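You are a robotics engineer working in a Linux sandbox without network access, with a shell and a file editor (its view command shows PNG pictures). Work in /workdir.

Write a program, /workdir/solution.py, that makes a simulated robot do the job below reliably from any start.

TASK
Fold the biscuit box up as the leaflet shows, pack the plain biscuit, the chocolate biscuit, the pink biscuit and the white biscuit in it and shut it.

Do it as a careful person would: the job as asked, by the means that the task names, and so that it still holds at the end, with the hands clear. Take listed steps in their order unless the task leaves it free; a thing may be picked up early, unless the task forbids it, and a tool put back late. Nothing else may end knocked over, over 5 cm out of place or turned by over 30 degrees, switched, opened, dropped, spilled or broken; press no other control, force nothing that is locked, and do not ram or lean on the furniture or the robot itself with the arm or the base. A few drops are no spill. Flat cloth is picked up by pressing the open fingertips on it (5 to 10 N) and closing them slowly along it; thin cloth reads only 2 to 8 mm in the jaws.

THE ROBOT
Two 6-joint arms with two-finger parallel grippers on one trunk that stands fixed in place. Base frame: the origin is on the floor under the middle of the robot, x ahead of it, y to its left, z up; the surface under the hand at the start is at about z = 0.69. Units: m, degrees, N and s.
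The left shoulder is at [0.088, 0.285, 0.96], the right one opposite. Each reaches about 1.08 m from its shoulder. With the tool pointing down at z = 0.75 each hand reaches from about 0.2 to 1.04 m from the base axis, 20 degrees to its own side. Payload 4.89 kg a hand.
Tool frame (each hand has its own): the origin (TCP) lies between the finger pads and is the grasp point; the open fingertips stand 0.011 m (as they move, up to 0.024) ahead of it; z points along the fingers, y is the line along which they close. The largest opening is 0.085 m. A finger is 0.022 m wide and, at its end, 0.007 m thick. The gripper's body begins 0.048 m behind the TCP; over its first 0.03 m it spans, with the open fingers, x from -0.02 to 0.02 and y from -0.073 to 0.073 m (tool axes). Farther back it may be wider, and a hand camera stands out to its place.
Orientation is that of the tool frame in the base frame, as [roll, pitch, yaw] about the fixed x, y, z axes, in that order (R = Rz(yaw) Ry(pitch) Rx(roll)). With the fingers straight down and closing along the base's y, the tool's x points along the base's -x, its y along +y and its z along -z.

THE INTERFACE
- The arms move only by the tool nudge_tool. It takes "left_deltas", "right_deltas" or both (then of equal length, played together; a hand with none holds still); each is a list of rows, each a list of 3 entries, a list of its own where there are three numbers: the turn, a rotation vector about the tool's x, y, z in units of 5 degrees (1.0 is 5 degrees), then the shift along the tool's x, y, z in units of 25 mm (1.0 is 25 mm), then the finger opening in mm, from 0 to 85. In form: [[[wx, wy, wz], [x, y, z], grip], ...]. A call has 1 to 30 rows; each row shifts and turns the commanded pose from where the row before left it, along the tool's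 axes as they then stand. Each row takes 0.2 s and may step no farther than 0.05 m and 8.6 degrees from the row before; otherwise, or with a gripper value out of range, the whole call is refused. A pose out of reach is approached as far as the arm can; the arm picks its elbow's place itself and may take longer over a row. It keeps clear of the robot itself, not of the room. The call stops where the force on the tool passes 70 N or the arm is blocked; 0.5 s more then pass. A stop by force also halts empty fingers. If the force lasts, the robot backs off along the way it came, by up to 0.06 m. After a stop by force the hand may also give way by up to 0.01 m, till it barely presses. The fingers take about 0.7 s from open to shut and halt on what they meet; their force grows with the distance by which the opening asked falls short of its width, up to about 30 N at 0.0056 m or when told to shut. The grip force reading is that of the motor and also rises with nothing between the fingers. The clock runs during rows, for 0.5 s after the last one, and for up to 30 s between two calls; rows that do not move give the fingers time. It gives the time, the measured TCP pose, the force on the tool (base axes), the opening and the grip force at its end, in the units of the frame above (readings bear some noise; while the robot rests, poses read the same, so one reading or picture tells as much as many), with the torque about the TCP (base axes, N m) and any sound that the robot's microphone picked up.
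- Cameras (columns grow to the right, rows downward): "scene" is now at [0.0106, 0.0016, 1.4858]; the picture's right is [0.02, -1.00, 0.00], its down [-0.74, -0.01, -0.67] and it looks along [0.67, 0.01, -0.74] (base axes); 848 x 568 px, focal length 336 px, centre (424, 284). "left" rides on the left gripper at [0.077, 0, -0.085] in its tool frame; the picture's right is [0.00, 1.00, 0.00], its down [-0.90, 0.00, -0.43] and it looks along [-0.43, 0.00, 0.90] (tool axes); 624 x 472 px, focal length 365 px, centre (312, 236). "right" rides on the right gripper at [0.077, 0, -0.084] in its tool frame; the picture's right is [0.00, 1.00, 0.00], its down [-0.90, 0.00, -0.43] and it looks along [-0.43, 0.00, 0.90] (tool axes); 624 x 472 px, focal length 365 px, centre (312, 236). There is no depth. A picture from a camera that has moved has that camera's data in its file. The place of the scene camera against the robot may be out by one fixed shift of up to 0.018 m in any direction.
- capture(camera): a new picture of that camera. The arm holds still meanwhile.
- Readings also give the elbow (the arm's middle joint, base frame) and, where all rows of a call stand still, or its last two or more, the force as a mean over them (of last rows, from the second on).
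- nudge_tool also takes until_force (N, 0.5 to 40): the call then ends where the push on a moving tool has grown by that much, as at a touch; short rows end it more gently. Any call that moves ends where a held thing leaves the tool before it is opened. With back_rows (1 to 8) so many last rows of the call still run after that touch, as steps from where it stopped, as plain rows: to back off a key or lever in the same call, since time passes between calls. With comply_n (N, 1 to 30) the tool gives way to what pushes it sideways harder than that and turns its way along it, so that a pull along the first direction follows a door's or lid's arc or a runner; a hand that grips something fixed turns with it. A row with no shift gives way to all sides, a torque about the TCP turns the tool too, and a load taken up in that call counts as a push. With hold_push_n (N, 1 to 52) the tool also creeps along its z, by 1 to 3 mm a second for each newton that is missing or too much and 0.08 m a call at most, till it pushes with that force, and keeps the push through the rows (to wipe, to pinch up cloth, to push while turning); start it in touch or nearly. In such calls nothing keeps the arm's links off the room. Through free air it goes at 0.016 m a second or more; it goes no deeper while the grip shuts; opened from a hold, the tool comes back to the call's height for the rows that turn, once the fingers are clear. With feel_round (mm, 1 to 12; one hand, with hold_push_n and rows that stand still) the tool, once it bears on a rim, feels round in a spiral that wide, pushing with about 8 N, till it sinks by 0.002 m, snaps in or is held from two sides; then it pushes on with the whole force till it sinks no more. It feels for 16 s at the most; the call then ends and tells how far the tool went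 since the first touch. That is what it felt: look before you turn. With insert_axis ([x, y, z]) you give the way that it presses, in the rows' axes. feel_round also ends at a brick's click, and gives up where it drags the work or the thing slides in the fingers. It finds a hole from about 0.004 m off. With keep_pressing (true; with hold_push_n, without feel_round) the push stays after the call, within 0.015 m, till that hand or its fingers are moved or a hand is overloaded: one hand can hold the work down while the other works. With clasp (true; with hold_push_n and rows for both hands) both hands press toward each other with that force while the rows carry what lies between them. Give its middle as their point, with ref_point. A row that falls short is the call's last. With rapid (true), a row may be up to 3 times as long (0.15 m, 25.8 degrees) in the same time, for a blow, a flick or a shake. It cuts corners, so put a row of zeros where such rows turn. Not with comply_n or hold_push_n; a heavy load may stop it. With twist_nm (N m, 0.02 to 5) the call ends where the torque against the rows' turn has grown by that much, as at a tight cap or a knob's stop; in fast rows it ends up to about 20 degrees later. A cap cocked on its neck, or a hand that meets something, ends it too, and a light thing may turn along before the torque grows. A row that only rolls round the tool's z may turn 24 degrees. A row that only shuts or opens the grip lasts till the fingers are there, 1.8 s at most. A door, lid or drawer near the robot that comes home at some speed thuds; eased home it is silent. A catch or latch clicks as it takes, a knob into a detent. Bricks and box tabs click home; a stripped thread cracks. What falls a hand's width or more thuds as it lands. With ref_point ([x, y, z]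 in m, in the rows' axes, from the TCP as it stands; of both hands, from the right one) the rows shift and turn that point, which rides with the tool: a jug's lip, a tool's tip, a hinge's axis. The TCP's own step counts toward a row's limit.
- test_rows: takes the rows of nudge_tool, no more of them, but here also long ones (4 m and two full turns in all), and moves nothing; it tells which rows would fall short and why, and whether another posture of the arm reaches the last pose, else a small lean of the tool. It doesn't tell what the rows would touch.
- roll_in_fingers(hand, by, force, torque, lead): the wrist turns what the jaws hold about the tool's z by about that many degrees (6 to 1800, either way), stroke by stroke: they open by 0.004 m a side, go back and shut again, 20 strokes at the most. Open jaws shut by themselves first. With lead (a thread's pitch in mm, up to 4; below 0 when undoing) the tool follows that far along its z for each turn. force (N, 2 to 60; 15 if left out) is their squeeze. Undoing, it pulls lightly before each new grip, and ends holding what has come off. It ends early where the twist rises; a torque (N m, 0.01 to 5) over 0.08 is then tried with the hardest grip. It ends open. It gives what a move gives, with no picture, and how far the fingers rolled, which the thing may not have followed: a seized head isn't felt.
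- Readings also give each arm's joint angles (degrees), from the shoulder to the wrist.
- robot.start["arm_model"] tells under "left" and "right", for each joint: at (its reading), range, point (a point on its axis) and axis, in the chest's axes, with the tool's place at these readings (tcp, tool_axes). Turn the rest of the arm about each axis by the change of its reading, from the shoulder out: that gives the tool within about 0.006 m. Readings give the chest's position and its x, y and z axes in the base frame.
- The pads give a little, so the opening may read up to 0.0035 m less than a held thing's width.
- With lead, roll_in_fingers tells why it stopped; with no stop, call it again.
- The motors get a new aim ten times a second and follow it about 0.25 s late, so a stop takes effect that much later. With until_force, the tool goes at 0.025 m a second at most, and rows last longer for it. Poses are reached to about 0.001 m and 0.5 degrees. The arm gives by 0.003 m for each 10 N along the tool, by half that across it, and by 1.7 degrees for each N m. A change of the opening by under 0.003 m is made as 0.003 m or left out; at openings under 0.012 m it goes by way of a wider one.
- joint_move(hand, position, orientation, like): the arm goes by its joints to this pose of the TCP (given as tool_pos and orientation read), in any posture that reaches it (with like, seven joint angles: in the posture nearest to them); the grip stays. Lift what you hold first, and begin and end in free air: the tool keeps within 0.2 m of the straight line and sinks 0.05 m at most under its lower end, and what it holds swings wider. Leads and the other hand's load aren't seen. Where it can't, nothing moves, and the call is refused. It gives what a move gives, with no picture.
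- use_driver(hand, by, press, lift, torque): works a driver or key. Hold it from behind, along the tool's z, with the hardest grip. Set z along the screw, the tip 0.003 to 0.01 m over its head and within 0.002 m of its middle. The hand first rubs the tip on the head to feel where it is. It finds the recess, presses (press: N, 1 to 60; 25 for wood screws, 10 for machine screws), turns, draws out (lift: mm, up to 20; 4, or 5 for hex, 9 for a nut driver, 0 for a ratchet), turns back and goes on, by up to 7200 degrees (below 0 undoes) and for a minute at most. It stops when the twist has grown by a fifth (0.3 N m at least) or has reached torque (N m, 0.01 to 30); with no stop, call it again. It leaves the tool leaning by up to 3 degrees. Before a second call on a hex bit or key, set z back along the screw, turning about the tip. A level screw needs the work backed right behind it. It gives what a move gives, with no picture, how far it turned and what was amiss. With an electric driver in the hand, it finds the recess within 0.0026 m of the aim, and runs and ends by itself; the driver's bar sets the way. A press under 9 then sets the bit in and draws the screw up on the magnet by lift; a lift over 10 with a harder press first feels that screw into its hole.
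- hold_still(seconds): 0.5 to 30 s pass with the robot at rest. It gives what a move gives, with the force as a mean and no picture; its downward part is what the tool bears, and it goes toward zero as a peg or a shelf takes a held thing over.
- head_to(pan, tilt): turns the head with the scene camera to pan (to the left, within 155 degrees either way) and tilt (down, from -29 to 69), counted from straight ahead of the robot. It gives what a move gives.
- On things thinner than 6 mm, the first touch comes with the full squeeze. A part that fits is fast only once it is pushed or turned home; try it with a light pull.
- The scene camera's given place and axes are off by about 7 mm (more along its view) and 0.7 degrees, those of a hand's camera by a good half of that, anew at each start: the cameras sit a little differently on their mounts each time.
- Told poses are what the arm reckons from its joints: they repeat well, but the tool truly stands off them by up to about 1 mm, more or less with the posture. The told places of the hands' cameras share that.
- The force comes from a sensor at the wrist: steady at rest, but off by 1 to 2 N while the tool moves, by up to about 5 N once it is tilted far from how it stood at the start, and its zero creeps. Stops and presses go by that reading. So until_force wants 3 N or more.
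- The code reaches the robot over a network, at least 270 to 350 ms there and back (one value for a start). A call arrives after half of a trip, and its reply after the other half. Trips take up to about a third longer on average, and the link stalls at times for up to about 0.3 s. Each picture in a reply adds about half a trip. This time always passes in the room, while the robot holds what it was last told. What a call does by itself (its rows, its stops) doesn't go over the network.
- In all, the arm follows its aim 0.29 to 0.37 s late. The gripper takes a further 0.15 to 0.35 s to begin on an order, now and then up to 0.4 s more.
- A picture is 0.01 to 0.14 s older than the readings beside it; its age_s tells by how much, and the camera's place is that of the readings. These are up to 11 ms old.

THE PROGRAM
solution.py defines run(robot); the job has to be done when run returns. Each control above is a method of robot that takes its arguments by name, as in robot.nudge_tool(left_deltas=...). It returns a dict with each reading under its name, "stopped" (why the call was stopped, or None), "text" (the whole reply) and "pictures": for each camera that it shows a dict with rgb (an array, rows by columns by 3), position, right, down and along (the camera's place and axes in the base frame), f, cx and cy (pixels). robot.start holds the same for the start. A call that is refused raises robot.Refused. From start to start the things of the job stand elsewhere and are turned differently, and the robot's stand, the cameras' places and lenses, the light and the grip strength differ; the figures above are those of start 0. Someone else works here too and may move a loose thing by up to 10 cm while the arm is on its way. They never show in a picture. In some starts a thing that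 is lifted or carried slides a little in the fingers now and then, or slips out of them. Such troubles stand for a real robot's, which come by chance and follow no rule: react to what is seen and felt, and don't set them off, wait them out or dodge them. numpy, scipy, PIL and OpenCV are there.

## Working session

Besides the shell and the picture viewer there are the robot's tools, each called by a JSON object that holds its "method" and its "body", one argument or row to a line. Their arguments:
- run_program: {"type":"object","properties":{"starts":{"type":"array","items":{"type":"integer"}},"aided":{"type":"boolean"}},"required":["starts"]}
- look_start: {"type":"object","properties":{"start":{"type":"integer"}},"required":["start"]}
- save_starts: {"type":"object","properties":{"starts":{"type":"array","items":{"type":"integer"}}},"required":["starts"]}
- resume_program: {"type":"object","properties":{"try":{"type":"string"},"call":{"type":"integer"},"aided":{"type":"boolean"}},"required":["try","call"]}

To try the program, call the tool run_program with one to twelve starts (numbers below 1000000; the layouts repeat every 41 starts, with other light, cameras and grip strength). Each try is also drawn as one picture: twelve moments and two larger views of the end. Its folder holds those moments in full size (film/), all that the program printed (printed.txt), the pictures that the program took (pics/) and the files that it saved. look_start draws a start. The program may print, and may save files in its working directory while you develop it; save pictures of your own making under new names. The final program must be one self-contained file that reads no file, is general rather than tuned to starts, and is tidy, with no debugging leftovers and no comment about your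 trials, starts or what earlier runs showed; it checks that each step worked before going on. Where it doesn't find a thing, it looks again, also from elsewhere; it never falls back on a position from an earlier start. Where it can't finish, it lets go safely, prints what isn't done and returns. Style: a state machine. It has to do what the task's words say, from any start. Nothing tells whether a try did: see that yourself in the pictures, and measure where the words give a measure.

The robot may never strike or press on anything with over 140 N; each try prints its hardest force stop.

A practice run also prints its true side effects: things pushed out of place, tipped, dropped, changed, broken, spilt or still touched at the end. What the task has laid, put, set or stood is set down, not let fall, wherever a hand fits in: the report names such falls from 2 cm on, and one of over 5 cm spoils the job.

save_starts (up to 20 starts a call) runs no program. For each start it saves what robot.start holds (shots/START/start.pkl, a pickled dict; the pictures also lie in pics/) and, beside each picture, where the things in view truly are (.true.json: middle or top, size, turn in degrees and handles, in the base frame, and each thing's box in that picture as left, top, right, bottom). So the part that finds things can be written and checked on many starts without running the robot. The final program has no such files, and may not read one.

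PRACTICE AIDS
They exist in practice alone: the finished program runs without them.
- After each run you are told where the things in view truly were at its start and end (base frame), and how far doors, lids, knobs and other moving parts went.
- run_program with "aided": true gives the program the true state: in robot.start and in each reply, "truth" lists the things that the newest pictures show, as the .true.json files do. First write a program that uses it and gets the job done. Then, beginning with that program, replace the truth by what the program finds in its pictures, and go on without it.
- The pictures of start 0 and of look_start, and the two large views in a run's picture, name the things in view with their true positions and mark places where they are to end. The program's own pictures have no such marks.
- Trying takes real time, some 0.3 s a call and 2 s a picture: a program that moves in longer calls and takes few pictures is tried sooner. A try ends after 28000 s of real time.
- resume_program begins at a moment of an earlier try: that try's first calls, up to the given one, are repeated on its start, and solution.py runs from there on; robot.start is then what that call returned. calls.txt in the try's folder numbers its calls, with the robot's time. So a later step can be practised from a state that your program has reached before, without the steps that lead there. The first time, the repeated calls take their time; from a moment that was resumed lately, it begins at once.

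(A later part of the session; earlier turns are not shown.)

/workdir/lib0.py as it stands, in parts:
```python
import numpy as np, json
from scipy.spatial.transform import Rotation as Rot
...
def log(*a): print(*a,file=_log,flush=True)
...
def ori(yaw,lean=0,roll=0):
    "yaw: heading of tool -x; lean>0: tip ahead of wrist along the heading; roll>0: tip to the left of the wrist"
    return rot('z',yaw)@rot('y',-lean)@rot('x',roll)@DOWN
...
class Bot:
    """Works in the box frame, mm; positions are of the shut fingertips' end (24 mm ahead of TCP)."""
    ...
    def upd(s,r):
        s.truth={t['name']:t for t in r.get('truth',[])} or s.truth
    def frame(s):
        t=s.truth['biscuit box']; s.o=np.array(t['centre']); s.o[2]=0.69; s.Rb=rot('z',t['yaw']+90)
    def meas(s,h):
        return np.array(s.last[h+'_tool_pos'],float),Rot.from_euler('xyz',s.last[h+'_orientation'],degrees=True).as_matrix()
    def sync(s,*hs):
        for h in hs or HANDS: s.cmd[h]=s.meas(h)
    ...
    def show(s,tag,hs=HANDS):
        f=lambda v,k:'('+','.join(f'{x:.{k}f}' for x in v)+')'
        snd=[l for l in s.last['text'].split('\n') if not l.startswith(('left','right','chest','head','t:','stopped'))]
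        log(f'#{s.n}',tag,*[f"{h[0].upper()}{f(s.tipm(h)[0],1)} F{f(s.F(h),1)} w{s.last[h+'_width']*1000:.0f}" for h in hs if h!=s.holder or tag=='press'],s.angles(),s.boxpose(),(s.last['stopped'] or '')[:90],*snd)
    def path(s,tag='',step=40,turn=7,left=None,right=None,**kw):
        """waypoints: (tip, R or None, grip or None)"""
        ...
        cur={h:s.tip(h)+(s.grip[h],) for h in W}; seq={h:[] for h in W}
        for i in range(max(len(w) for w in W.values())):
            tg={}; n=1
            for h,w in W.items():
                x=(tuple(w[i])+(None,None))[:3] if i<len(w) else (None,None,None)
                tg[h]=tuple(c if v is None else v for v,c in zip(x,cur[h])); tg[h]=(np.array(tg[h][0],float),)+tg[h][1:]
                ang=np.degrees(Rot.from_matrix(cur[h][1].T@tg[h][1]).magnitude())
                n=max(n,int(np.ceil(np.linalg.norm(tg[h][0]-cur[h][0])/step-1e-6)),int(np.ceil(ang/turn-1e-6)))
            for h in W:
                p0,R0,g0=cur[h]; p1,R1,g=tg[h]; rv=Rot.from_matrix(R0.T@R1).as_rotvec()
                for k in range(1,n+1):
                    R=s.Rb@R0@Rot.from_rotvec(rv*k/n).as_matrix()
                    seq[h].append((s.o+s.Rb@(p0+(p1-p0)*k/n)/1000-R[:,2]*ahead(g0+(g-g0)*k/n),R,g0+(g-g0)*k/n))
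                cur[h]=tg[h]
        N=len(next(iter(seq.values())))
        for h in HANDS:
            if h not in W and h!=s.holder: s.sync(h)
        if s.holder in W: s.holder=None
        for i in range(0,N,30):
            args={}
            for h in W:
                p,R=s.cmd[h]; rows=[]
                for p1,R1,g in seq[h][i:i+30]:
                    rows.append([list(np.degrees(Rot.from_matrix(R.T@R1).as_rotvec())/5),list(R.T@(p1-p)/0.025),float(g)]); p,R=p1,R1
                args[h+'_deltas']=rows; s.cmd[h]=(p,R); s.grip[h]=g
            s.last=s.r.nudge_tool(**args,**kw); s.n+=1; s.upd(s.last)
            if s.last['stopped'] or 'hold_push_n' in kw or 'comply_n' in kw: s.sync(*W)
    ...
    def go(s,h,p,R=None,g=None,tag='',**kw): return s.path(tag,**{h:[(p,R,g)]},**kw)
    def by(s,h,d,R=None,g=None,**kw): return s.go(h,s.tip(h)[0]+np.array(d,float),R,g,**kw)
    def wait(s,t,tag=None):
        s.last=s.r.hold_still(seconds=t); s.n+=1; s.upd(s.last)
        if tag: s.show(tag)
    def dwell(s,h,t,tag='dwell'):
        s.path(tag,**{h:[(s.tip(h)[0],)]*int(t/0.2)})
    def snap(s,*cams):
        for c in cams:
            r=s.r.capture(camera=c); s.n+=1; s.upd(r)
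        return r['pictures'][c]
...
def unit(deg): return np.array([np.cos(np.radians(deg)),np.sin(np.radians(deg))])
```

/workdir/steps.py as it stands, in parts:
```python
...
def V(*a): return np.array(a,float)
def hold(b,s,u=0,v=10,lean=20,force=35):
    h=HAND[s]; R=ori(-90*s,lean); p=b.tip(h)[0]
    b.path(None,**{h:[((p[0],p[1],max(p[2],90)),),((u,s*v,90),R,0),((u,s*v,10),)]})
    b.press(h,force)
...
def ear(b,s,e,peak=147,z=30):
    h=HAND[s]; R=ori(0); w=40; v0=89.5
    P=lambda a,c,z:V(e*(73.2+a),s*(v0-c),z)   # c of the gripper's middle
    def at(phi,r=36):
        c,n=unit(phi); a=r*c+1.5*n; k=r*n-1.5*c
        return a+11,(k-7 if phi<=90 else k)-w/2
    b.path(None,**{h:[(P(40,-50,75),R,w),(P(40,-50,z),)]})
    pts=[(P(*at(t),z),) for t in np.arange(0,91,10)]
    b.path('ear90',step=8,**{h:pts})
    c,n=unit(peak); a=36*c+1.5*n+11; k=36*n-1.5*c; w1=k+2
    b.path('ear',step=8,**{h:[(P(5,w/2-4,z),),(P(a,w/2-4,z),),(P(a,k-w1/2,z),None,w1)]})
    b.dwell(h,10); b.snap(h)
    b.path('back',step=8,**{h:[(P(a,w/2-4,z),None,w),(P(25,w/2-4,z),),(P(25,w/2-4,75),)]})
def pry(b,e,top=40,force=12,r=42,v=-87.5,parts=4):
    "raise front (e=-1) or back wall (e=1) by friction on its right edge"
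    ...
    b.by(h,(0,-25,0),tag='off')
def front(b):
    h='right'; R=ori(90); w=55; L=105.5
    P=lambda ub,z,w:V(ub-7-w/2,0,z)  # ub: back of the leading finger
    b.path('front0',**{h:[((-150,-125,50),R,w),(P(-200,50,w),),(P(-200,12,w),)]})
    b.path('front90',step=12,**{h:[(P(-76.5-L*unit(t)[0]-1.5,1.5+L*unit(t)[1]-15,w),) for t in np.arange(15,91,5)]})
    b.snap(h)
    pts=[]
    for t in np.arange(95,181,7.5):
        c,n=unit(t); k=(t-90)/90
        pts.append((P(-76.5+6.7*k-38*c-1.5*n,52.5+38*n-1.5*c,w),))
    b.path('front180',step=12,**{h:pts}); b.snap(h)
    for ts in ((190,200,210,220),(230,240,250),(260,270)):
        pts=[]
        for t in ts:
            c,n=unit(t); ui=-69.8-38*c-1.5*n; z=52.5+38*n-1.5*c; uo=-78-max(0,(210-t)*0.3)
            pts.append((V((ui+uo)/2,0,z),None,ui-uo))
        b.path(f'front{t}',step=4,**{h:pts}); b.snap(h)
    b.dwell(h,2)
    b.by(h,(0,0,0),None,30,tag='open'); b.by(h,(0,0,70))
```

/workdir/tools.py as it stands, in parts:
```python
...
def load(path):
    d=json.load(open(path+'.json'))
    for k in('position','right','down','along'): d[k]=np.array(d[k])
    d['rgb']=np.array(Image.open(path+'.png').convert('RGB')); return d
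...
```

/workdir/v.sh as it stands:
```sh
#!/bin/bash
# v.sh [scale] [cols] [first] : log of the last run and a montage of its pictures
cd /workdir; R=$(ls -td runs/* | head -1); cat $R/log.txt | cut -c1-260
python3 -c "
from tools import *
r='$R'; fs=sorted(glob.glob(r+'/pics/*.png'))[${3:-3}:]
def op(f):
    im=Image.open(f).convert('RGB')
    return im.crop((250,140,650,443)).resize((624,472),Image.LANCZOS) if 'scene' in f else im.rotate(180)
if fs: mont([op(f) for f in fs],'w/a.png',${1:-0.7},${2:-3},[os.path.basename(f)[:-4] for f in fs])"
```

View /workdir/w/a.png

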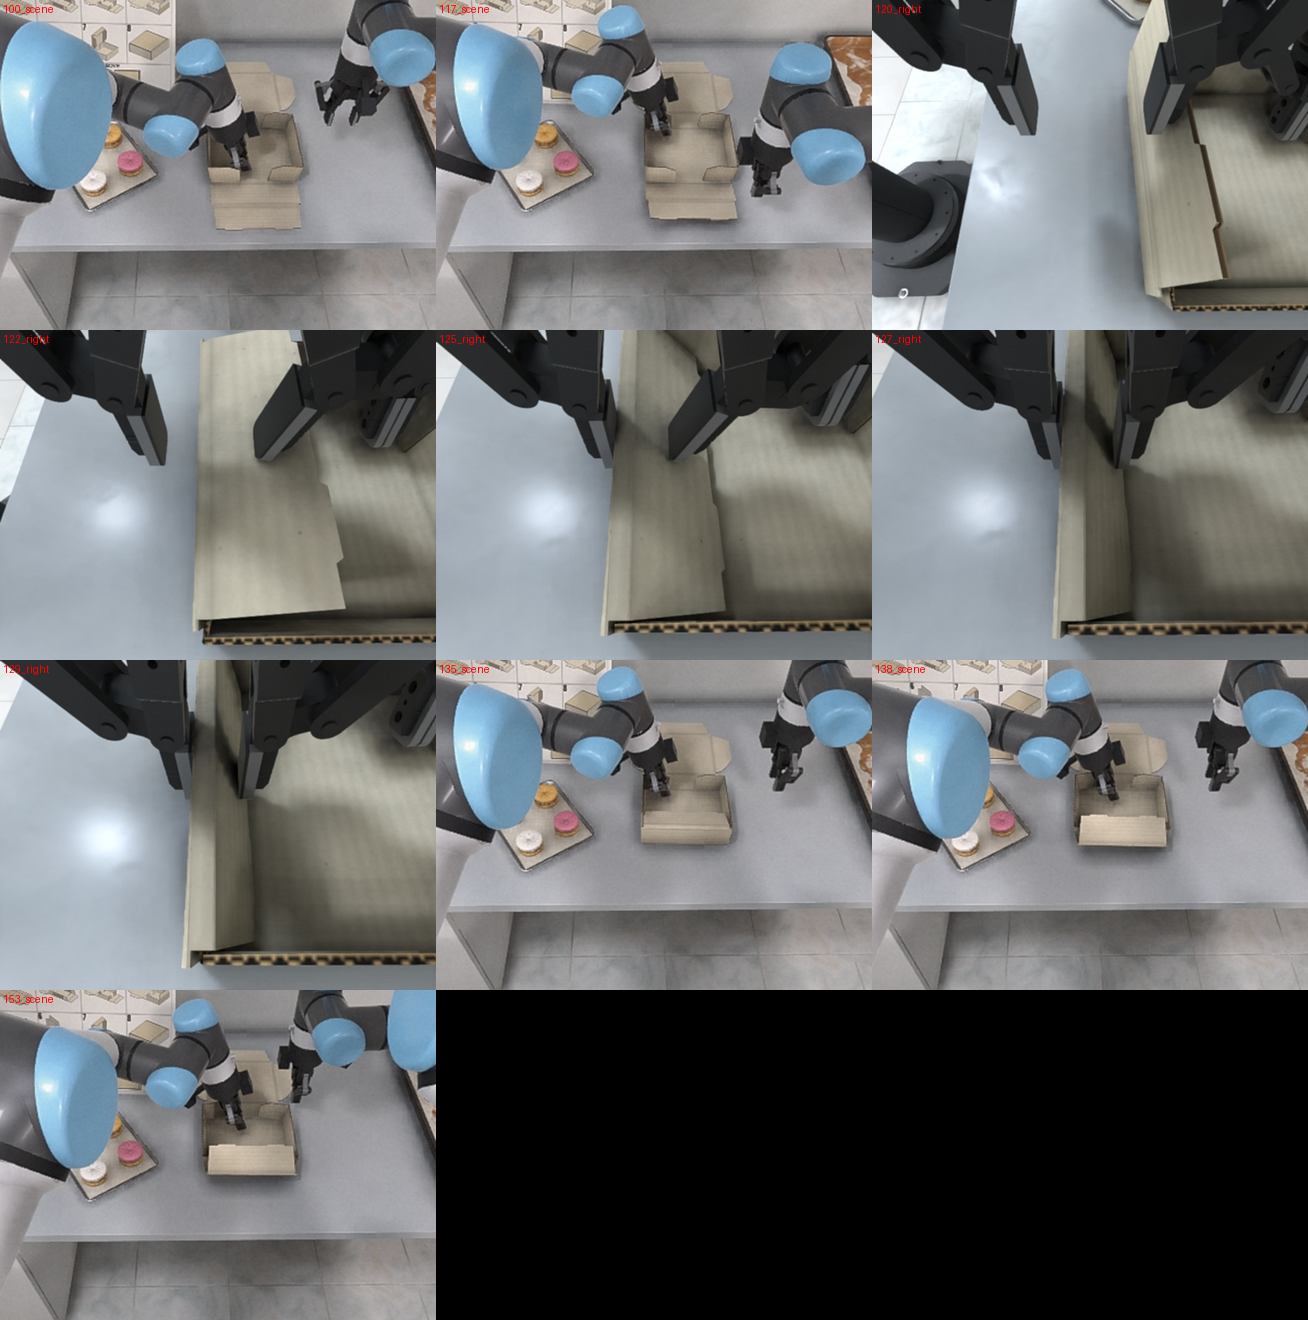

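```bash
cd /workdir && python3 - <<'E'
import re
s=open('lib0.py').read()
old=s[s.index("        for i in range(0,N,30):"):s.index("        for h in W:\n            e=")]
new='''        i=0
        while i<N:
            args={}
            for h in W:
                p,R=s.cmd[h]; rows=[]
                for p1,R1,g in seq[h][i:i+30]:
                    rv=Rot.from_matrix(R.T@R1).as_rotvec(); a=np.degrees(np.linalg.norm(rv))
                    if a>8.5: rv*=8.5/a; R1=R@Rot.from_rotvec(rv).as_matrix()
                    d=p1-p; d*=min(1,0.0495/max(np.linalg.norm(d),1e-9)); p1=p+d
                    rows.append([list(np.degrees(rv)/5),list(R.T@d/0.025),float(g)]); p,R=p1,R1
                args[h+'_deltas']=rows; s.cmd[h]=(p,R); s.grip[h]=g
            s.last=s.r.nudge_tool(**args,**kw); s.n+=1; s.upd(s.last)
            st=s.last['stopped']
            if st or 'hold_push_n' in kw or 'comply_n' in kw: s.sync(*W)
            if st and 'held thing' in st:
                log('  resume:',st); m=re.search(r'row (\\d+)',st); i+=max(1,int(m.group(1))-1) if m else 30; i=min(i,N-1); s.nres=getattr(s,'nres',0)+1
                if s.nres<50: continue
            if st: break
            i+=30
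'''
s=s.replace(old,new).replace("import numpy as np, json","import numpy as np, json, re")
s=s.replace("""snd=[l for l in s.last['text'].split('\\n') if not l.startswith(('left','right','chest','head','t:','stopped'))]""","""snd=[l for l in s.last['text'].split('\\n') if not l.startswith(('left','right','chest','head','t:','stopped'))]""")
s=s.replace("""        for h in W:
            e=np.linalg.norm(s.meas(h)[0]-s.cmd[h][0])*1000
            if e>6:""","""        for h in W:
            e=np.linalg.norm(s.meas(h)[0]-s.cmd[h][0])*1000
            if e>9:""")
open('lib0.py','w').write(s)
s=open('steps.py').read()
s=s.replace("""        b.path(f'front{t}',step=4,**{h:pts}); b.snap(h)
    b.dwell(h,2)
""","""        b.path(f'front{t}',step=4,**{h:pts})
    b.dwell(h,1); b.snap(h)
    b.by(h,(0,0,0),None,0,tag='shut'); b.dwell(h,1); b.snap(h)
""")
s=s.replace("""    b.snap(h)
    pts=[]
    for t in np.arange(95""","""    pts=[]
    for t in np.arange(95""").replace("b.path('front180',step=12,**{h:pts}); b.snap(h)","b.path('front180',step=12,**{h:pts})")
open('steps.py','w').write(s)
E
cat > solution.py <<'E'
import sys; sys.path.insert(0,'/workdir')
from steps import *
def run(robot):
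    b=Bot(robot); b.frame()
    pry(b,-1,top=40,force=9,r=90,v=-81.5,parts=1)
    hold(b,1,u=25,v=20,lean=30,force=25); b.snap('scene'); b.frame()
    front(b)
    b.go('right',(0,-170,100)); b.snap('scene'); b.wait(5,'end')
E
python3 - <<'E'
import json,numpy as np
for i in range(40):
    T={t['name']:t for t in json.load(open(f'/workdir/shots/{i}/pics/000_scene.true.json'))['things']}
    b=T['biscuit box']; a=np.radians(b['yaw']+90); R=np.array([[np.cos(a),np.sin(a)],[-np.sin(a),np.cos(a)]])
    L=T.get('box leaflet'); 
    if L:
        la=np.radians(L['yaw']); e=np.array(L['centre'][:2])+0.21*np.array([np.cos(la),np.sin(la)])
        d=np.array([-np.sin(la),np.cos(la)])*L['size'][1]/2
        print(i,b['centre'][:2],b['yaw']+90,'leaflet',L['centre'][:2],L['yaw'],'corners uv',np.round(R@(e-d-b['centre'][:2])*1000),np.round(R@(e+d-b['centre'][:2])*1000))
E
```

```text
2 [0.62, -0.111] -6.0 leaflet [0.876, 0.248] -88.0 corners uv [151. 162.] [342. 189.]
3 [0.664, -0.13] 0.0 leaflet [0.93, 0.237] -93.0 corners uv [159. 162.] [351. 152.]
4 [0.692, -0.141] -3.0 leaflet [1.0, 0.2] -90.0 corners uv [204. 142.] [397. 152.]
5 [0.647, -0.064] -21.0 leaflet [0.864, 0.302] -89.0 corners uv [ 61. 189.] [240. 261.]
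9 [0.696, -0.072] -12.0 leaflet [0.914, 0.307] -81.0 corners uv [120. 185.] [300. 255.]
10 [0.69, -0.194] -2.0 leaflet [0.938, 0.153] -87.0 corners uv [158. 138.] [350. 155.]
20 [0.567, -0.124] -18.0 leaflet [0.868, 0.259] -87.0 corners uv [153. 227.] [333. 296.]
22 [0.687, -0.216] 4.0 leaflet [0.909, 0.143] -92.0 corners uv [129. 144.] [321. 124.]
28 [0.61, -0.21] -11.0 leaflet [0.941, 0.164] -91.0 corners uv [195. 207.] [385. 240.]
29 [0.569, -0.159] -9.0 leaflet [0.868, 0.204] -91.0 corners uv [172. 184.] [363. 211.]
35 [0.62, -0.228] -2.0 leaflet [0.885, 0.119] -91.0 corners uv [160. 144.] [353. 148.]
38 [0.647, -0.149] -3.0 leaflet [0.914, 0.173] -97.0 corners uv [139. 133.] [331. 119.]
```

{"method": "resume_program", "body": {
  "try": "013_start3",
  "call": 68,
  "aided": true
}}

```text
start 3: the program ran to its end; ended at 277 s after 26 calls; force stops 0; side effects: box is still touched; picture: runs/016_start3/film.png
truly, at the start (base frame, m): biscuit box middle [0.664, -0.13, 0.691], turned -90.0 degrees; plain biscuit middle [0.713, 0.172, 0.708], turned 33.0 degrees; biscuit box inside top [0.666, -0.13, 0.693], turned -90.0 degrees; chocolate biscuit middle [0.664, 0.242, 0.708], turned 83.0 degrees; pink biscuit middle [0.635, 0.121, 0.708], turned 133.0 degrees; white biscuit middle [0.586, 0.191, 0.708], turned -177.0 degrees; biscuit tray middle [0.65, 0.182, 0.694], turned 123.0 degrees; box leaflet middle [0.93, 0.237, 0.823], turned -93.0 degrees; biscuit box right side middle [0.664, -0.242, 0.691], turned to -0.0 degrees (shut 90.0, open 0.0); biscuit box right front ear middle [0.562, -0.242, 0.691], turned to -0.0 degrees (shut 90.0, open 0.0); biscuit box front wall middle [0.562, -0.13, 0.691], turned to -0.0 degrees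 (shut 90.0, open 0.0); biscuit box wall top middle [0.533, -0.13, 0.691], turned to -0.0 degrees (shut 90.0, open 0.0); biscuit box inner wall middle [0.505, -0.13, 0.691], turned to -0.0 degrees (shut 90.0, open 0.0); biscuit box right back ear middle [0.766, -0.242, 0.691], turned to 0.0 degrees (shut 90.0, open 0.0); biscuit box back wall middle [0.767, -0.13, 0.691], turned to -0.0 degrees (shut 90.0, open 0.0); biscuit box left side middle [0.664, -0.018, 0.691], turned to -0.0 degrees (shut 90.0, open 0.0)
truly, at the end (base frame, m): biscuit box middle [0.671, -0.132, 0.691], turned -90.0 degrees; plain biscuit middle [0.713, 0.172, 0.708], turned 33.0 degrees; biscuit box inside top [0.672, -0.132, 0.693], turned -90.0 degrees; chocolate biscuit middle [0.664, 0.242, 0.708], turned 83.0 degrees; pink biscuit middle [0.635, 0.121, 0.708], turned 133.0 degrees; white biscuit middle [0.586, 0.191, 0.708], turned -177.0 degrees; biscuit box left back ear middle [0.745, -0.071, 0.721], turned to 89.7 degrees (shut 90.0, open 0.0); biscuit box left side middle [0.671, -0.042, 0.717], turned to 81.9 degrees (shut 90.0, open 0.0); biscuit box back wall middle [0.773, -0.133, 0.692], turned to 0.0 degrees (shut 90.0, open 0.0); biscuit box left front ear middle [0.597, -0.071, 0.721], turned to 88.1 degrees (shut 90.0, open 0.0); biscuit box right back ear middle [0.744, -0.194, 0.721], turned to 88.3 degrees (shut 90.0, open 0.0); biscuit box right side middle [0.67, -0.222, 0.717], turned to 82.2 degrees (shut 90.0, open 0.0); biscuit box front wall middle [0.568, -0.132, 0.692], turned to 1.4 degrees (shut 90.0, open 0.0); biscuit box right front ear middle [0.596, -0.193, 0.721], turned to 87.9 degrees (shut 90.0, open 0.0); biscuit box wall top middle [0.54, -0.131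, 0.693], turned to 0.2 degrees (shut 90.0, open 0.0); biscuit box lid middle [0.87, -0.134, 0.692], turned to -0.0 degrees (shut 90.0, open 0.0)
truly, parts that move: biscuit box right side turns from 90 (shut) to 0 (open) degrees: -0 at the start, -0 to 82.3 on the way, 82.2 at the end; biscuit box right front ear turns from 90 (shut) to 0 (open) degrees: -0 at the start, -0 to 87.9 on the way, 87.9 at the end; biscuit box front wall turns from 90 (shut) to 0 (open) degrees: -0 at the start, -0 to 1.4 on the way, 1.4 at the end; biscuit box wall top turns from 90 (shut) to 0 (open) degrees: -0 at the start, -0 to 0.2 on the way, 0.2 at the end; biscuit box inner wall turns from 90 (shut) to 0 (open) degrees: -0 at the start, -0 to 0.6 on the way, 0.6 at the end; biscuit box right back ear turns from 90 (shut) to 0 (open) degrees: 0 at the start, 0 to 88.3 on the way, 88.3 at the end; biscuit box back wall turns from 90 (shut) to 0 (open) degrees: -0 at the start, -0 to -0 on the way, 0 at the end; biscuit box left side turns from 90 (shut) to 0 (open) degrees: -0 at the start, -0 to 81.9 on the way, 81.9 at the end
```

```bash
cd /workdir && ./v.sh 0.5 3 3
```

```text
#4 edge L(-1.9,10.5,6.1) F(-2.5,1.0,33.6) w0 R(-166.7,-92.2,0.0) F(-1.8,-8.3,3.1) w0 LS=82 LF=88 LB=90 RF=88 RS=82 RB=88 box(0,0,1,y0,t0) 
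#5 pry L(-1.6,10.8,6.1) F(-2.1,1.7,33.0) w0 R(-145.5,-89.2,57.7) F(0.4,-0.1,-0.7) w0 LS=82 LF=88 LB=90 RF=88 FW=1 RS=82 RB=88 IW=1 box(0,0,1,y0,t0) 
#6 dwell L(-1.5,10.8,6.1) F(-1.9,1.4,33.4) w0 R(-145.5,-89.0,57.9) F(0.5,-0.1,-0.8) w0 LS=82 LF=88 LB=90 RF=88 FW=1 RS=82 RB=88 IW=1 box(0,0,1,y0,t0) 
#7 off L(-1.5,10.8,6.1) F(-2.1,1.2,33.4) w0 R(-145.2,-113.8,57.7) F(0.6,0.6,-0.1) w0 LS=82 LF=88 LB=90 RF=88 FW=1 RS=82 RB=88 IW=1 box(0,0,1,y0,t0) 
#9 press L(23.3,20.3,8.0) F(-3.2,1.2,25.5) w0 R(-145.4,-113.8,57.6) F(0.3,0.7,-0.1) w0 LB=90 LS=82 LF=88 RF=88 RB=88 RS=82 FW=1 IW=1 box(1,0,1,y0,t0) 
#11 front0 R(-234.9,-0.8,11.9) F(0.5,0.4,-0.1) w55 LB=90 LS=82 IW=1 LF=88 RB=88 RS=82 FW=1 RF=88 box(0,0,1,y0,t0) 
#12 front90 R(-112.2,0.1,91.0) F(0.2,0.0,0.0) w55 LB=90 LS=82 LF=88 RF=88 RB=88 FW=1 IW=1 RS=82 box(0,0,1,y0,t0) 
#13 front180 R(-67.0,-0.7,54.5) F(0.4,0.5,0.8) w55 LB=90 LS=82 RF=88 LF=88 FW=1 RB=88 IW=1 RS=82 box(0,0,1,y0,t0) 
#14 front220 R(-58.5,-0.5,28.3) F(0.3,0.3,0.2) w38 LB=90 LS=82 FW=1 RF=88 LF=88 RB=88 RS=82 IW=1 box(0,0,1,y0,t0) 
#15 front250 R(-66.4,-0.8,16.2) F(0.5,0.2,0.1) w23 FW=1 LB=90 RF=88 LS=82 LF=88 IW=1 RB=88 RS=82 box(0,0,1,y0,t0) 
#16 front270 R(-72.9,-0.7,13.4) F(0.8,-0.1,0.0) w10 FW=1 LB=90 RF=88 LS=82 LF=88 IW=1 RB=88 RS=82 box(0,0,1,y0,t0) 
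#17 dwell R(-72.9,-0.8,13.3) F(0.4,0.0,0.1) w10 FW=1 LB=90 RF=88 LS=82 LF=88 IW=1 RB=88 RS=82 box(1,0,1,y0,t0) 
#19 shut R(-73.2,-0.7,14.0) F(0.8,0.1,0.0) w0 FW=1 LB=90 RF=88 LS=82 LF=88 IW=1 RB=88 RS=82 box(1,0,1,y0,t0) 
#20 dwell R(-73.3,-0.7,14.0) F(0.8,0.1,0.2) w0 FW=1 LB=90 RF=88 LS=82 LF=88 IW=1 RB=88 RS=82 box(1,0,1,y0,t0) 
#22 open R(-73.7,-0.6,13.8) F(0.7,-0.1,-0.1) w30 FW=1 LB=90 RF=88 LS=82 LF=88 IW=1 RB=88 RS=82 box(1,0,1,y0,t0) 
#23  R(-73.5,-0.5,83.3) F(0.1,0.3,-0.4) w30 LB=90 LS=82 RF=88 LF=88 RB=88 FW=1 RS=82 IW=1 box(1,0,1,y0,t0) 
#24  R(-1.0,-170.9,99.7) F(0.0,0.6,-0.5) w30 LB=90 LS=82 LF=88 RB=88 RS=82 FW=1 RF=88 box(1,0,1,y0,t0) 
#26 end R(-0.9,-170.7,99.7) F(0.2,1.0,-0.3) w30 LB=90 LS=82 LF=88 RB=88 RS=82 FW=1 RF=88 box(1,0,1,y0,t0) 
```

```bash
cd /workdir && sed -i 's/force=9,r=90/force=14,r=90/' solution.py
```

```text
(no output)
```

{"method": "resume_program", "body": {
  "try": "013_start3",
  "call": 68,
  "aided": true
}}

```text
start 3: the program ran to its end; ended at 296 s after 33 calls; force stops 0; side effects: box is still touched; picture: runs/017_start3/film.png
truly, at the start (base frame, m): biscuit box middle [0.664, -0.13, 0.691], turned -90.0 degrees; plain biscuit middle [0.713, 0.172, 0.708], turned 33.0 degrees; biscuit box inside top [0.666, -0.13, 0.693], turned -90.0 degrees; chocolate biscuit middle [0.664, 0.242, 0.708], turned 83.0 degrees; pink biscuit middle [0.635, 0.121, 0.708], turned 133.0 degrees; white biscuit middle [0.586, 0.191, 0.708], turned -177.0 degrees; biscuit tray middle [0.65, 0.182, 0.694], turned 123.0 degrees; box leaflet middle [0.93, 0.237, 0.823], turned -93.0 degrees; biscuit box right side middle [0.664, -0.242, 0.691], turned to -0.0 degrees (shut 90.0, open 0.0); biscuit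 box right front ear middle [0.562, -0.242, 0.691], turned to -0.0 degrees (shut 90.0, open 0.0); biscuit box front wall middle [0.562, -0.13, 0.691], turned to -0.0 degrees (shut 90.0, open 0.0); biscuit box wall top middle [0.533, -0.13, 0.691], turned to -0.0 degrees (shut 90.0, open 0.0); biscuit box inner wall middle [0.505, -0.13, 0.691], turned to -0.0 degrees (shut 90.0, open 0.0); biscuit box right back ear middle [0.766, -0.242, 0.691], turned to 0.0 degrees (shut 90.0, open 0.0); biscuit box back wall middle [0.767, -0.13, 0.691], turned to -0.0 degrees (shut 90.0, open 0.0); biscuit box left side middle [0.664, -0.018, 0.691], turned to -0.0 degrees (shut 90.0, open 0.0)
truly, at the end (base frame, m): biscuit box middle [0.672, -0.131, 0.691], turned -92.0 degrees; plain biscuit middle [0.713, 0.172, 0.708], turned 33.0 degrees; biscuit box inside top [0.674, -0.131, 0.693], turned -92.0 degrees; chocolate biscuit middle [0.664, 0.242, 0.708], turned 83.0 degrees; pink biscuit middle [0.635, 0.121, 0.708], turned 133.0 degrees; white biscuit middle [0.586, 0.191, 0.708], turned -177.0 degrees; biscuit box left back ear middle [0.748, -0.072, 0.721], turned to 89.6 degrees (shut 90.0, open 0.0); biscuit box left side middle [0.675, -0.041, 0.717], turned to 81.9 degrees (shut 90.0, open 0.0); biscuit box back wall middle [0.775, -0.134, 0.692], turned to 0.1 degrees (shut 90.0, open 0.0); biscuit box left front ear middle [0.6, -0.068, 0.721], turned to 88.1 degrees (shut 90.0, open 0.0); biscuit box right back ear middle [0.745, -0.195, 0.721], turned to 88.2 degrees (shut 90.0, open 0.0); biscuit box front wall middle [0.579, -0.128, 0.711], turned to 50.2 degrees (shut 90.0, open 0.0); biscuit box right side middle [0.67, -0.221, 0.717], turned to 82.2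 degrees (shut 90.0, open 0.0); biscuit box right front ear middle [0.596, -0.19, 0.721], turned to 87.9 degrees (shut 90.0, open 0.0); biscuit box inner wall middle [0.571, -0.128, 0.762], turned to 2.7 degrees (shut 90.0, open 0.0); biscuit box wall top middle [0.564, -0.128, 0.734], turned to 51.8 degrees (shut 90.0, open 0.0)
truly, parts that move: biscuit box right side turns from 90 (shut) to 0 (open) degrees: -0 at the start, -0 to 86.9 on the way, 82.2 at the end; biscuit box right front ear turns from 90 (shut) to 0 (open) degrees: -0 at the start, -0 to 95.6 on the way, 87.9 at the end; biscuit box front wall turns from 90 (shut) to 0 (open) degrees: -0 at the start, -0 to 91 on the way, 50.2 at the end; biscuit box wall top turns from 90 (shut) to 0 (open) degrees: -0 at the start, -0 to 89.2 on the way, 51.8 at the end; biscuit box inner wall turns from 90 (shut) to 0 (open) degrees: -0 at the start, -0 to 15.1 on the way, 2.7 at the end; biscuit box right back ear turns from 90 (shut) to 0 (open) degrees: 0 at the start, 0 to 88.3 on the way, 88.2 at the end; biscuit box back wall turns from 90 (shut) to 0 (open) degrees: -0 at the start, -0 to 0.1 on the way, 0.1 at the end; biscuit box left side turns from 90 (shut) to 0 (open) degrees: -0 at the start, -0 to 86.8 on the way, 81.9 at the end
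```

```bash
cd /workdir && ./v.sh 0.5 3 3
```

```text
#4 edge L(-1.9,10.5,6.1) F(-2.6,1.1,33.0) w0 R(-166.8,-92.2,0.0) F(-1.5,-7.9,2.8) w0 LS=82 LF=88 LB=90 RF=88 RS=82 RB=88 box(0,0,1,y0,t0) 
#5 edge L(-1.3,11.2,6.1) F(-1.7,3.0,33.1) w0 R(-166.7,-90.0,0.1) F(-2.2,-9.3,3.0) w0 LS=82 LF=88 LB=90 RF=88 RS=82 RB=88 box(0,1,1,y-1,t0) 
#6 edge L(-1.0,11.4,6.1) F(-0.8,3.5,33.1) w0 R(-166.9,-89.2,0.2) F(-2.9,-10.0,2.8) w0 LS=82 LF=88 LB=90 RF=88 RS=82 RB=88 box(1,1,1,y-1,t0) 
#7 edge L(-0.7,12.2,6.1) F(-0.1,3.7,33.1) w0 R(-166.8,-88.4,0.0) F(-3.1,-10.9,3.0) w0 LS=82 LF=88 LB=90 RF=88 RS=82 RB=88 box(1,1,1,y-1,t0) 
#8 edge L(-0.4,12.5,6.1) F(0.6,4.7,33.0) w0 R(-167.0,-86.8,0.3) F(-2.8,-11.4,3.0) w0 LS=82 LF=88 LB=90 RF=88 RS=82 RB=88 box(1,2,1,y-1,t0) 
#9 edge L(-0.2,12.7,6.1) F(0.6,4.8,32.8) w0 R(-167.2,-86.1,0.3) F(-3.2,-11.5,2.8) w0 LS=82 LF=88 LB=90 RF=88 RS=82 RB=88 box(1,2,1,y-2,t0) 
#10 edge L(-0.2,12.6,5.9) F(0.7,5.5,33.0) w0 R(-167.2,-85.5,0.3) F(-2.9,-11.7,3.1) w0 LS=82 LF=88 LB=90 RF=88 RS=82 RB=88 box(1,2,1,y-2,t0) 
#11 pry L(-0.1,13.0,5.9) F(0.7,6.7,33.4) w0 R(-146.4,-84.6,56.4) F(-1.8,-8.7,-1.8) w0 LS=82 LF=88 LB=90 RF=88 IW=3 FW=38 WT=4 RS=82 RB=88 box(1,3,1,y-2,t0) 
#12 dwell L(-0.1,12.9,5.9) F(1.1,6.0,33.3) w0 R(-146.4,-84.2,56.7) F(-2.0,-8.1,0.0) w0 LS=82 LF=88 LB=90 RF=88 IW=3 FW=38 WT=4 RS=82 RB=88 box(1,2,1,y-2,t0) 
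#13 off L(-0.2,12.9,5.9) F(0.9,5.3,33.0) w0 R(-145.4,-105.9,57.5) F(0.3,0.4,0.3) w0 LS=82 LF=88 LB=90 RF=88 FW=15 RS=82 RB=88 WT=1 IW=1 box(1,2,1,y-2,t0) 
#15 press L(22.5,18.3,7.9) F(-3.4,1.4,26.0) w0 R(-145.4,-106.3,57.4) F(0.6,0.1,-0.5) w0 LB=90 LS=82 LF=88 RF=88 RB=88 RS=82 FW=15 IW=1 WT=1 box(1,2,1,y-2,t0) 
#17 front0 R(-234.4,0.2,11.8) F(0.6,0.7,0.3) w55 LB=90 LS=82 IW=1 LF=88 RB=88 WT=1 RS=82 FW=15 RF=88 box(1,0,1,y0,t0) 
#18 front90 R(-112.4,-0.3,91.4) F(-1.0,0.8,0.3) w55 IW=7 LB=90 LS=82 WT=8 FW=87 LF=89 RB=88 RF=89 RS=82 box(1,0,1,y0,t0) 
#19 front180 R(-65.8,-0.7,57.7) F(-2.2,0.6,6.8) w62 IW=13 WT=27 FW=91 LB=90 LS=82 RF=94 LF=94 RB=88 RS=82 box(1,0,1,y0,t0) 
  OFF right 19.4 ["right joints allow a turn about the tool's z of: [240.0, -100.0]"]
#20 front220 R(-58.5,-0.3,48.6) F(-19.2,-3.2,46.3) w60 IW=14 WT=34 FW=86 LB=90 LS=82 RF=89 LF=89 RB=88 RS=82 box(1,0,1,y0,t0) 
  OFF right 23.5 ["right joints allow a turn about the tool's z of: [240.0, -100.0]"]
#21 front250 R(-63.6,-0.0,40.8) F(-17.7,-4.7,54.5) w72 IW=14 WT=40 FW=83 LS=82 LB=90 RF=88 LF=88 RB=88 RS=82 box(2,0,1,y0,t0) 
  OFF right 24.3 ["right joints allow a turn about the tool's z of: [240.0, -100.0]"]
#22 front270 R(-66.9,-0.0,38.4) F(-7.1,-2.5,49.4) w72 IW=14 WT=48 FW=77 LS=82 LB=90 RF=88 LF=88 RB=88 RS=82 box(2,0,1,y0,t0) 
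#23 dwell R(-73.1,-1.0,20.7) F(0.6,0.9,2.5) w67 IW=15 WT=82 FW=63 RF=88 LB=90 LS=82 LF=88 RB=88 RS=82 box(2,0,1,y0,t0) 
#25 shut R(-71.6,-1.3,17.2) F(-0.0,0.2,8.2) w52 WT=87 FW=74 IW=12 RF=96 LB=90 LS=86 LF=96 RB=88 RS=86 box(2,0,1,y0,t0) 
#26 dwell R(-71.7,-1.3,17.1) F(-0.3,0.2,8.0) w52 WT=87 FW=74 IW=12 RF=96 LB=90 LS=86 LF=96 RB=88 RS=86 box(2,0,1,y0,t0) 
#28 open R(-72.3,-1.2,17.6) F(-0.4,-0.5,9.6) w52 WT=89 FW=73 IW=11 RF=95 LB=90 LS=87 LF=95 RB=88 RS=87 box(2,0,1,y0,t0) 
  resume: stopped in row 2 (right hand): the held thing left the tool; the commanded pose is now the measured one
#30  R(-73.2,0.3,84.1) F(-0.4,-0.3,0.2) w30 IW=5 WT=68 LB=90 LS=82 FW=68 LF=88 RF=88 RB=88 RS=82 box(2,-1,1,y0,t0) 
#31  R(-0.4,-170.0,100.3) F(0.2,0.4,-0.3) w30 LB=90 LS=82 LF=88 RB=88 FW=50 RS=82 RF=88 IW=3 WT=52 box(2,-1,1,y0,t0) 
#33 end R(-0.4,-170.0,100.2) F(0.3,0.7,-0.3) w30 LB=90 LS=82 LF=88 RB=88 FW=50 RS=82 RF=88 IW=3 WT=52 box(2,-1,1,y0,t0) 
```

```bash
cd /workdir
python3 - <<'E'
s=open('/workdir/steps.py').read()
s=s[:s.index('def front(b):')]+'''
def front_a(b,top=225):
    h='right'; lam=30; R=ori(0,lam); L=105.5; ax=V(-unit(lam)[1],0,unit(lam)[0]); ex=V(unit(lam)[0],0,unit(lam)[1])
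    def on(H,r,t):
        c,n=unit(t); return V(H[0],0,H[1])+r*V(-c,0,n)+V(-n,0,-c)*(1.5+11*abs(unit(t+lam)[1]))
    def under(t):
        c,n=unit(t); return V(-76.5-L*c,0,1.5+L*n)-12*ax-12*ex
    b.path(None,**{h:[((-170,-125,60),),((-215,0,60),R,0),(under(14)-V(15,0,0),)]})
    b.path('front90',step=12,**{h:[(under(t),) for t in np.arange(14,60,5)]+[(on((-76.5,1.5),88,t),) for t in np.arange(60,91,5)]})
    pts=[(on((-76.5+6.7*min(1,(t-90)/90),52.5),34,t),) for t in np.arange(95,top+1,5)]
    b.path('front180',step=12,**{h:pts[:18]})
    b.path('front225',step=12,**{h:pts[18:]}); b.dwell(h,5); b.snap('scene')
    b.path('back',step=15,**{h:pts[:8:-3]+[((-120,0,110),)]})
def front_b(b):
    h='right'
    def pinch(t,roll,ri=36):
        c,n=unit(t); I=V(-69.8-ri*c-1.5*n,0,52.5+ri*n-1.5*c); y=V(unit(roll)[0],0,unit(roll)[1])
        w=(I[0]+78)/y[0]
        return (I-y*w/2,ori(90,0,-roll),w)
    p,R,w=pinch(165,40)
    b.path('b0',**{h:[(p+V(-45,0,45),R,w+10),(p+V(-40,0,0),)]}); b.snap(h)
    b.path('b1',step=8,**{h:[(p,R,w)]}); b.snap(h)
    for ts in ((175,185,195,205),(215,225,235,245),(255,262,270)):
        b.path(f'b{ts[-1]}',step=5,turn=3,**{h:[pinch(t,np.interp(t,(165,250),(40,0))) for t in ts]})
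    b.dwell(h,1); b.snap(h)
    b.by(h,(0,0,0),None,0,tag='shut'); b.dwell(h,1); b.snap(h)
'''
open('/workdir/steps.py','w').write(s)
E
python3 -c "
import sys; sys.path.insert(0,'/workdir')
import os; os.chdir('/tmp')
from lib0 import *
print(ori(90,0,-40)[:,2], ori(0,30)[:,2])"
cat > solution.py <<'E'
import sys; sys.path.insert(0,'/workdir')
from steps import *
def run(robot):
    b=Bot(robot); b.frame(); b.holder='left'
    front_a(b); front_b(b)
    b.by('right',(0,0,0),None,30,tag='open'); b.by('right',(0,0,70))
    b.go('right',(0,-170,100)); b.snap('scene'); b.wait(5,'end')
E
grep -n "" runs/017_start3/calls.txt | sed -n '68,90p'
```

```text
[ 0.64278761 -0.         -0.76604444] [ 0.5        0.        -0.8660254]
68:68 218.4 s nudge_tool
69:69 222.7 s nudge_tool
70:70 224.4 s nudge_tool
71:71 226.4 s nudge_tool
72:72 228.3 s nudge_tool
73:73 229.7 s nudge_tool
74:74 230.9 s nudge_tool
75:75 232.2 s nudge_tool
76:76 233.5 s nudge_tool
77:77 234.8 s nudge_tool
78:78 236.1 s nudge_tool
79:79 238.8 s nudge_tool
80:80 241.8 s nudge_tool
81:81 243.1 s nudge_tool
82:82 245.6 s nudge_tool
83:83 247.8 s nudge_tool
84:84 248.3 s capture
85:85 250.8 s nudge_tool
86:86 255.3 s nudge_tool
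87:87 259.5 s nudge_tool
88:88 262.4 s nudge_tool
89:89 265.4 s nudge_tool
90:90 266.8 s nudge_tool
```

{"method": "resume_program", "body": {
  "try": "017_start3",
  "call": 84,
  "aided": true
}}

```text
start 3: the program ran to its end; ended at 310 s after 24 calls; force stops 2, the hardest at 73 N; side effects: box is still touched; picture: runs/018_start3/film.png
truly, at the start (base frame, m): biscuit box middle [0.664, -0.13, 0.691], turned -90.0 degrees; plain biscuit middle [0.713, 0.172, 0.708], turned 33.0 degrees; biscuit box inside top [0.666, -0.13, 0.693], turned -90.0 degrees; chocolate biscuit middle [0.664, 0.242, 0.708], turned 83.0 degrees; pink biscuit middle [0.635, 0.121, 0.708], turned 133.0 degrees; white biscuit middle [0.586, 0.191, 0.708], turned -177.0 degrees; biscuit tray middle [0.65, 0.182, 0.694], turned 123.0 degrees; box leaflet middle [0.93, 0.237, 0.823], turned -93.0 degrees; biscuit box right side middle [0.664, -0.242, 0.691], turned to -0.0 degrees (shut 90.0, open 0.0); biscuit box right front ear middle [0.562, -0.242, 0.691], turned to -0.0 degrees (shut 90.0, open 0.0); biscuit box front wall middle [0.562, -0.13, 0.691], turned to -0.0 degrees (shut 90.0, open 0.0); biscuit box wall top middle [0.533, -0.13, 0.691], turned to -0.0 degrees (shut 90.0, open 0.0); biscuit box inner wall middle [0.505, -0.13, 0.691], turned to -0.0 degrees (shut 90.0, open 0.0); biscuit box right back ear middle [0.766, -0.242, 0.691], turned to 0.0 degrees (shut 90.0, open 0.0); biscuit box back wall middle [0.767, -0.13, 0.691], turned to -0.0 degrees (shut 90.0, open 0.0); biscuit box left side middle [0.664, -0.018, 0.691], turned to -0.0 degrees (shut 90.0, open 0.0)
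truly, at the end (base frame, m): biscuit box middle [0.688, -0.13, 0.691], turned -86.0 degrees; plain biscuit middle [0.713, 0.172, 0.708], turned 33.0 degrees; biscuit box inside top [0.689, -0.129, 0.693], turned -86.0 degrees; chocolate biscuit middle [0.664, 0.242, 0.708], turned 83.0 degrees; pink biscuit middle [0.635, 0.121, 0.708], turned 133.0 degrees; white biscuit middle [0.586, 0.191, 0.708], turned -177.0 degrees; biscuit box left side middle [0.68, -0.033, 0.715], turned to 65.9 degrees (shut 90.0, open 0.0); biscuit box left back ear middle [0.759, -0.053, 0.726], turned to 83.0 degrees (shut 90.0, open 0.0); biscuit box back wall middle [0.79, -0.122, 0.692], turned to 0.0 degrees (shut 90.0, open 0.0); biscuit box left front ear middle [0.609, -0.065, 0.727], turned to 89.6 degrees (shut 90.0, open 0.0); biscuit box front wall middle [0.598, -0.136, 0.714], turned to 60.1 degrees (shut 90.0, open 0.0); biscuit box right back ear middle [0.767, -0.195, 0.726], turned to 88.0 degrees (shut 90.0, open 0.0); biscuit box wall top middle [0.585, -0.137, 0.739], turned to 14.9 degrees (shut 90.0, open 0.0); biscuit box right side middle [0.695, -0.226, 0.715], turned to 66.1 degrees (shut 90.0, open 0.0); biscuit box right front ear middle [0.619, -0.205, 0.727], turned to 89.8 degrees (shut 90.0, open 0.0); biscuit box inner wall middle [0.58, -0.137, 0.767], turned to 5.0 degrees (shut 90.0, open 0.0)
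truly, parts that move: biscuit box right side turns from 90 (shut) to 0 (open) degrees: -0 at the start, -0 to 82.3 on the way, 66.1 at the end; biscuit box right front ear turns from 90 (shut) to 0 (open) degrees: -0 at the start, -0 to 140.7 on the way, 89.8 at the end; biscuit box front wall turns from 90 (shut) to 0 (open) degrees: -0 at the start, -0 to 103.4 on the way, 60.1 at the end; biscuit box wall top turns from 90 (shut) to 0 (open) degrees: -0 at the start, -0 to 35.9 on the way, 14.9 at the end; biscuit box inner wall turns from 90 (shut) to 0 (open) degrees: -0 at the start, -0 to 17.6 on the way, 5 at the end; biscuit box right back ear turns from 90 (shut) to 0 (open) degrees: 0 at the start, 0 to 88.3 on the way, 88 at the end; biscuit box back wall turns from 90 (shut) to 0 (open) degrees: -0 at the start, -0 to -0 on the way, 0 at the end; biscuit box left side turns from 90 (shut) to 0 (open) degrees: -0 at the start, -0 to 81.9 on the way, 65.9 at the end
```

```bash
cd /workdir && ./v.sh 0.6 3 1
```

```text
#2 front90 R(-88.1,-0.4,89.0) F(-1.3,0.6,-0.3) w0 IW=6 WT=6 LB=90 LS=82 FW=84 LF=88 RF=88 RB=88 RS=82 box(1,0,1,y0,t0) 
#3 front180 R(-47.1,0.8,82.7) F(-4.0,-0.9,5.3) w0 IW=5 WT=17 LB=90 LS=70 FW=101 LF=136 RF=140 RB=88 RS=72 box(7,0,1,y1,t0) stopped in row 18 (right hand): the force on the tool passed its limit at 70 N (the readin stops so far: 1, the hardest at 70 N
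#4 front225 R(-42.0,2.0,80.2) F(-3.3,-0.6,1.5) w0 IW=4 WT=16 LB=87 LS=68 FW=103 LF=139 RF=141 RB=88 RS=69 box(11,2,2,y1,t0) stopped in row 6 (right hand): the force on the tool passed its limit at 73 N (the reading stops so far: 2, the hardest at 73 N
#5 dwell R(-41.7,2.0,80.8) F(-2.7,-0.4,1.5) w0 IW=5 WT=16 LB=87 LS=67 FW=103 LF=135 RF=136 RB=88 RS=67 box(12,1,1,y1,t0)  stops so far: 2, the hardest at 73 N
#7 back R(-119.1,0.2,111.1) F(0.9,0.2,0.4) w0 IW=2 LS=66 LB=83 WT=9 LF=90 FW=60 RB=88 RS=66 RF=90 box(19,4,1,y5,t0)  stops so far: 2, the hardest at 73 N
#8 b0 R(-96.6,0.5,45.8) F(1.2,0.0,2.0) w66 IW=2 WT=9 FW=60 LS=66 LB=83 LF=90 RF=90 RB=88 RS=66 box(19,4,1,y5,t0)  stops so far: 2, the hardest at 73 N
#10 b1 R(-56.5,0.3,47.5) F(-1.0,2.5,3.6) w56 WT=9 IW=1 FW=62 LF=90 LS=66 LB=83 RF=90 RB=88 RS=66 box(19,4,1,y5,t0)  stops so far: 2, the hardest at 73 N
#12 b205 R(-56.7,1.3,36.6) F(-2.9,5.6,10.2) w45 WT=21 IW=11 FW=62 LF=90 LS=66 LB=83 RF=90 RB=88 RS=66 box(19,4,1,y6,t0)  stops so far: 2, the hardest at 73 N
  OFF right 10.8 ["right joints allow a turn about the tool's z of: [240.0, -100.0]", 'stops so far: 2, the hardest at 73 N']
#13 b245 R(-65.5,2.5,30.5) F(-6.2,7.0,21.3) w26 WT=23 IW=13 FW=67 LF=90 LS=66 LB=83 RF=90 RB=88 RS=66 box(19,3,1,y6,t0)  stops so far: 2, the hardest at 73 N
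  OFF right 14.9 ["right joints allow a turn about the tool's z of: [240.0, -100.0]", 'stops so far: 2, the hardest at 73 N']
#14 b270 R(-72.6,2.7,31.1) F(-9.5,3.0,32.3) w11 WT=20 IW=8 FW=69 LF=90 LS=66 LB=83 RF=90 RB=88 RS=66 box(19,3,1,y6,t0)  stops so far: 2, the hardest at 73 N
  OFF right 14.7 ["right joints allow a turn about the tool's z of: [240.0, -100.0]", 'stops so far: 2, the hardest at 73 N']
#15 dwell R(-72.6,2.6,31.0) F(-10.2,1.8,32.7) w11 WT=20 IW=8 FW=69 LF=90 LS=66 LB=83 RF=90 RB=88 RS=66 box(19,3,1,y6,t0)  stops so far: 2, the hardest at 73 N
  OFF right 16.9 ["right joints allow a turn about the tool's z of: [240.0, -100.0]", 'stops so far: 2, the hardest at 73 N']
#17 shut R(-69.3,2.8,32.9) F(-2.1,3.3,34.2) w9 WT=17 IW=3 FW=74 LF=90 LS=66 LB=83 RF=90 RB=88 RS=66 box(19,3,1,y6,t0)  stops so far: 2, the hardest at 73 N
  OFF right 17.0 ["right joints allow a turn about the tool's z of: [240.0, -100.0]", 'stops so far: 2, the hardest at 73 N']
#18 dwell R(-69.1,2.7,32.9) F(-1.9,3.1,34.2) w9 WT=17 IW=3 FW=74 LF=90 LS=66 LB=83 RF=90 RB=88 RS=66 box(19,3,1,y6,t0)  stops so far: 2, the hardest at 73 N
#20 open R(-74.4,1.9,25.2) F(-8.6,2.6,19.0) w32 WT=36 FW=57 IW=18 LF=90 LS=66 LB=83 RF=90 RB=88 RS=66 box(16,3,1,y5,t0)  stops so far: 2, the hardest at 73 N
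#21  R(-72.8,-0.1,87.3) F(0.1,-0.1,-0.4) w30 IW=5 WT=15 LS=66 LB=83 FW=66 LF=90 RF=90 RB=88 RS=66 box(17,2,1,y5,t0)  stops so far: 2, the hardest at 73 N
#22  R(-0.5,-170.1,100.7) F(0.1,0.3,-0.4) w30 LS=66 LB=83 LF=90 FW=60 RB=88 WT=15 RS=66 RF=90 IW=5 box(18,1,1,y6,t0)  stops so far: 2, the hardest at 73 N
#24 end R(-0.5,-170.2,100.8) F(0.1,0.5,-0.2) w30 LS=66 LB=83 LF=90 FW=60 RB=88 WT=15 RS=66 RF=90 IW=5 box(18,1,1,y6,t0)  stops so far: 2, the hardest at 73 N
```

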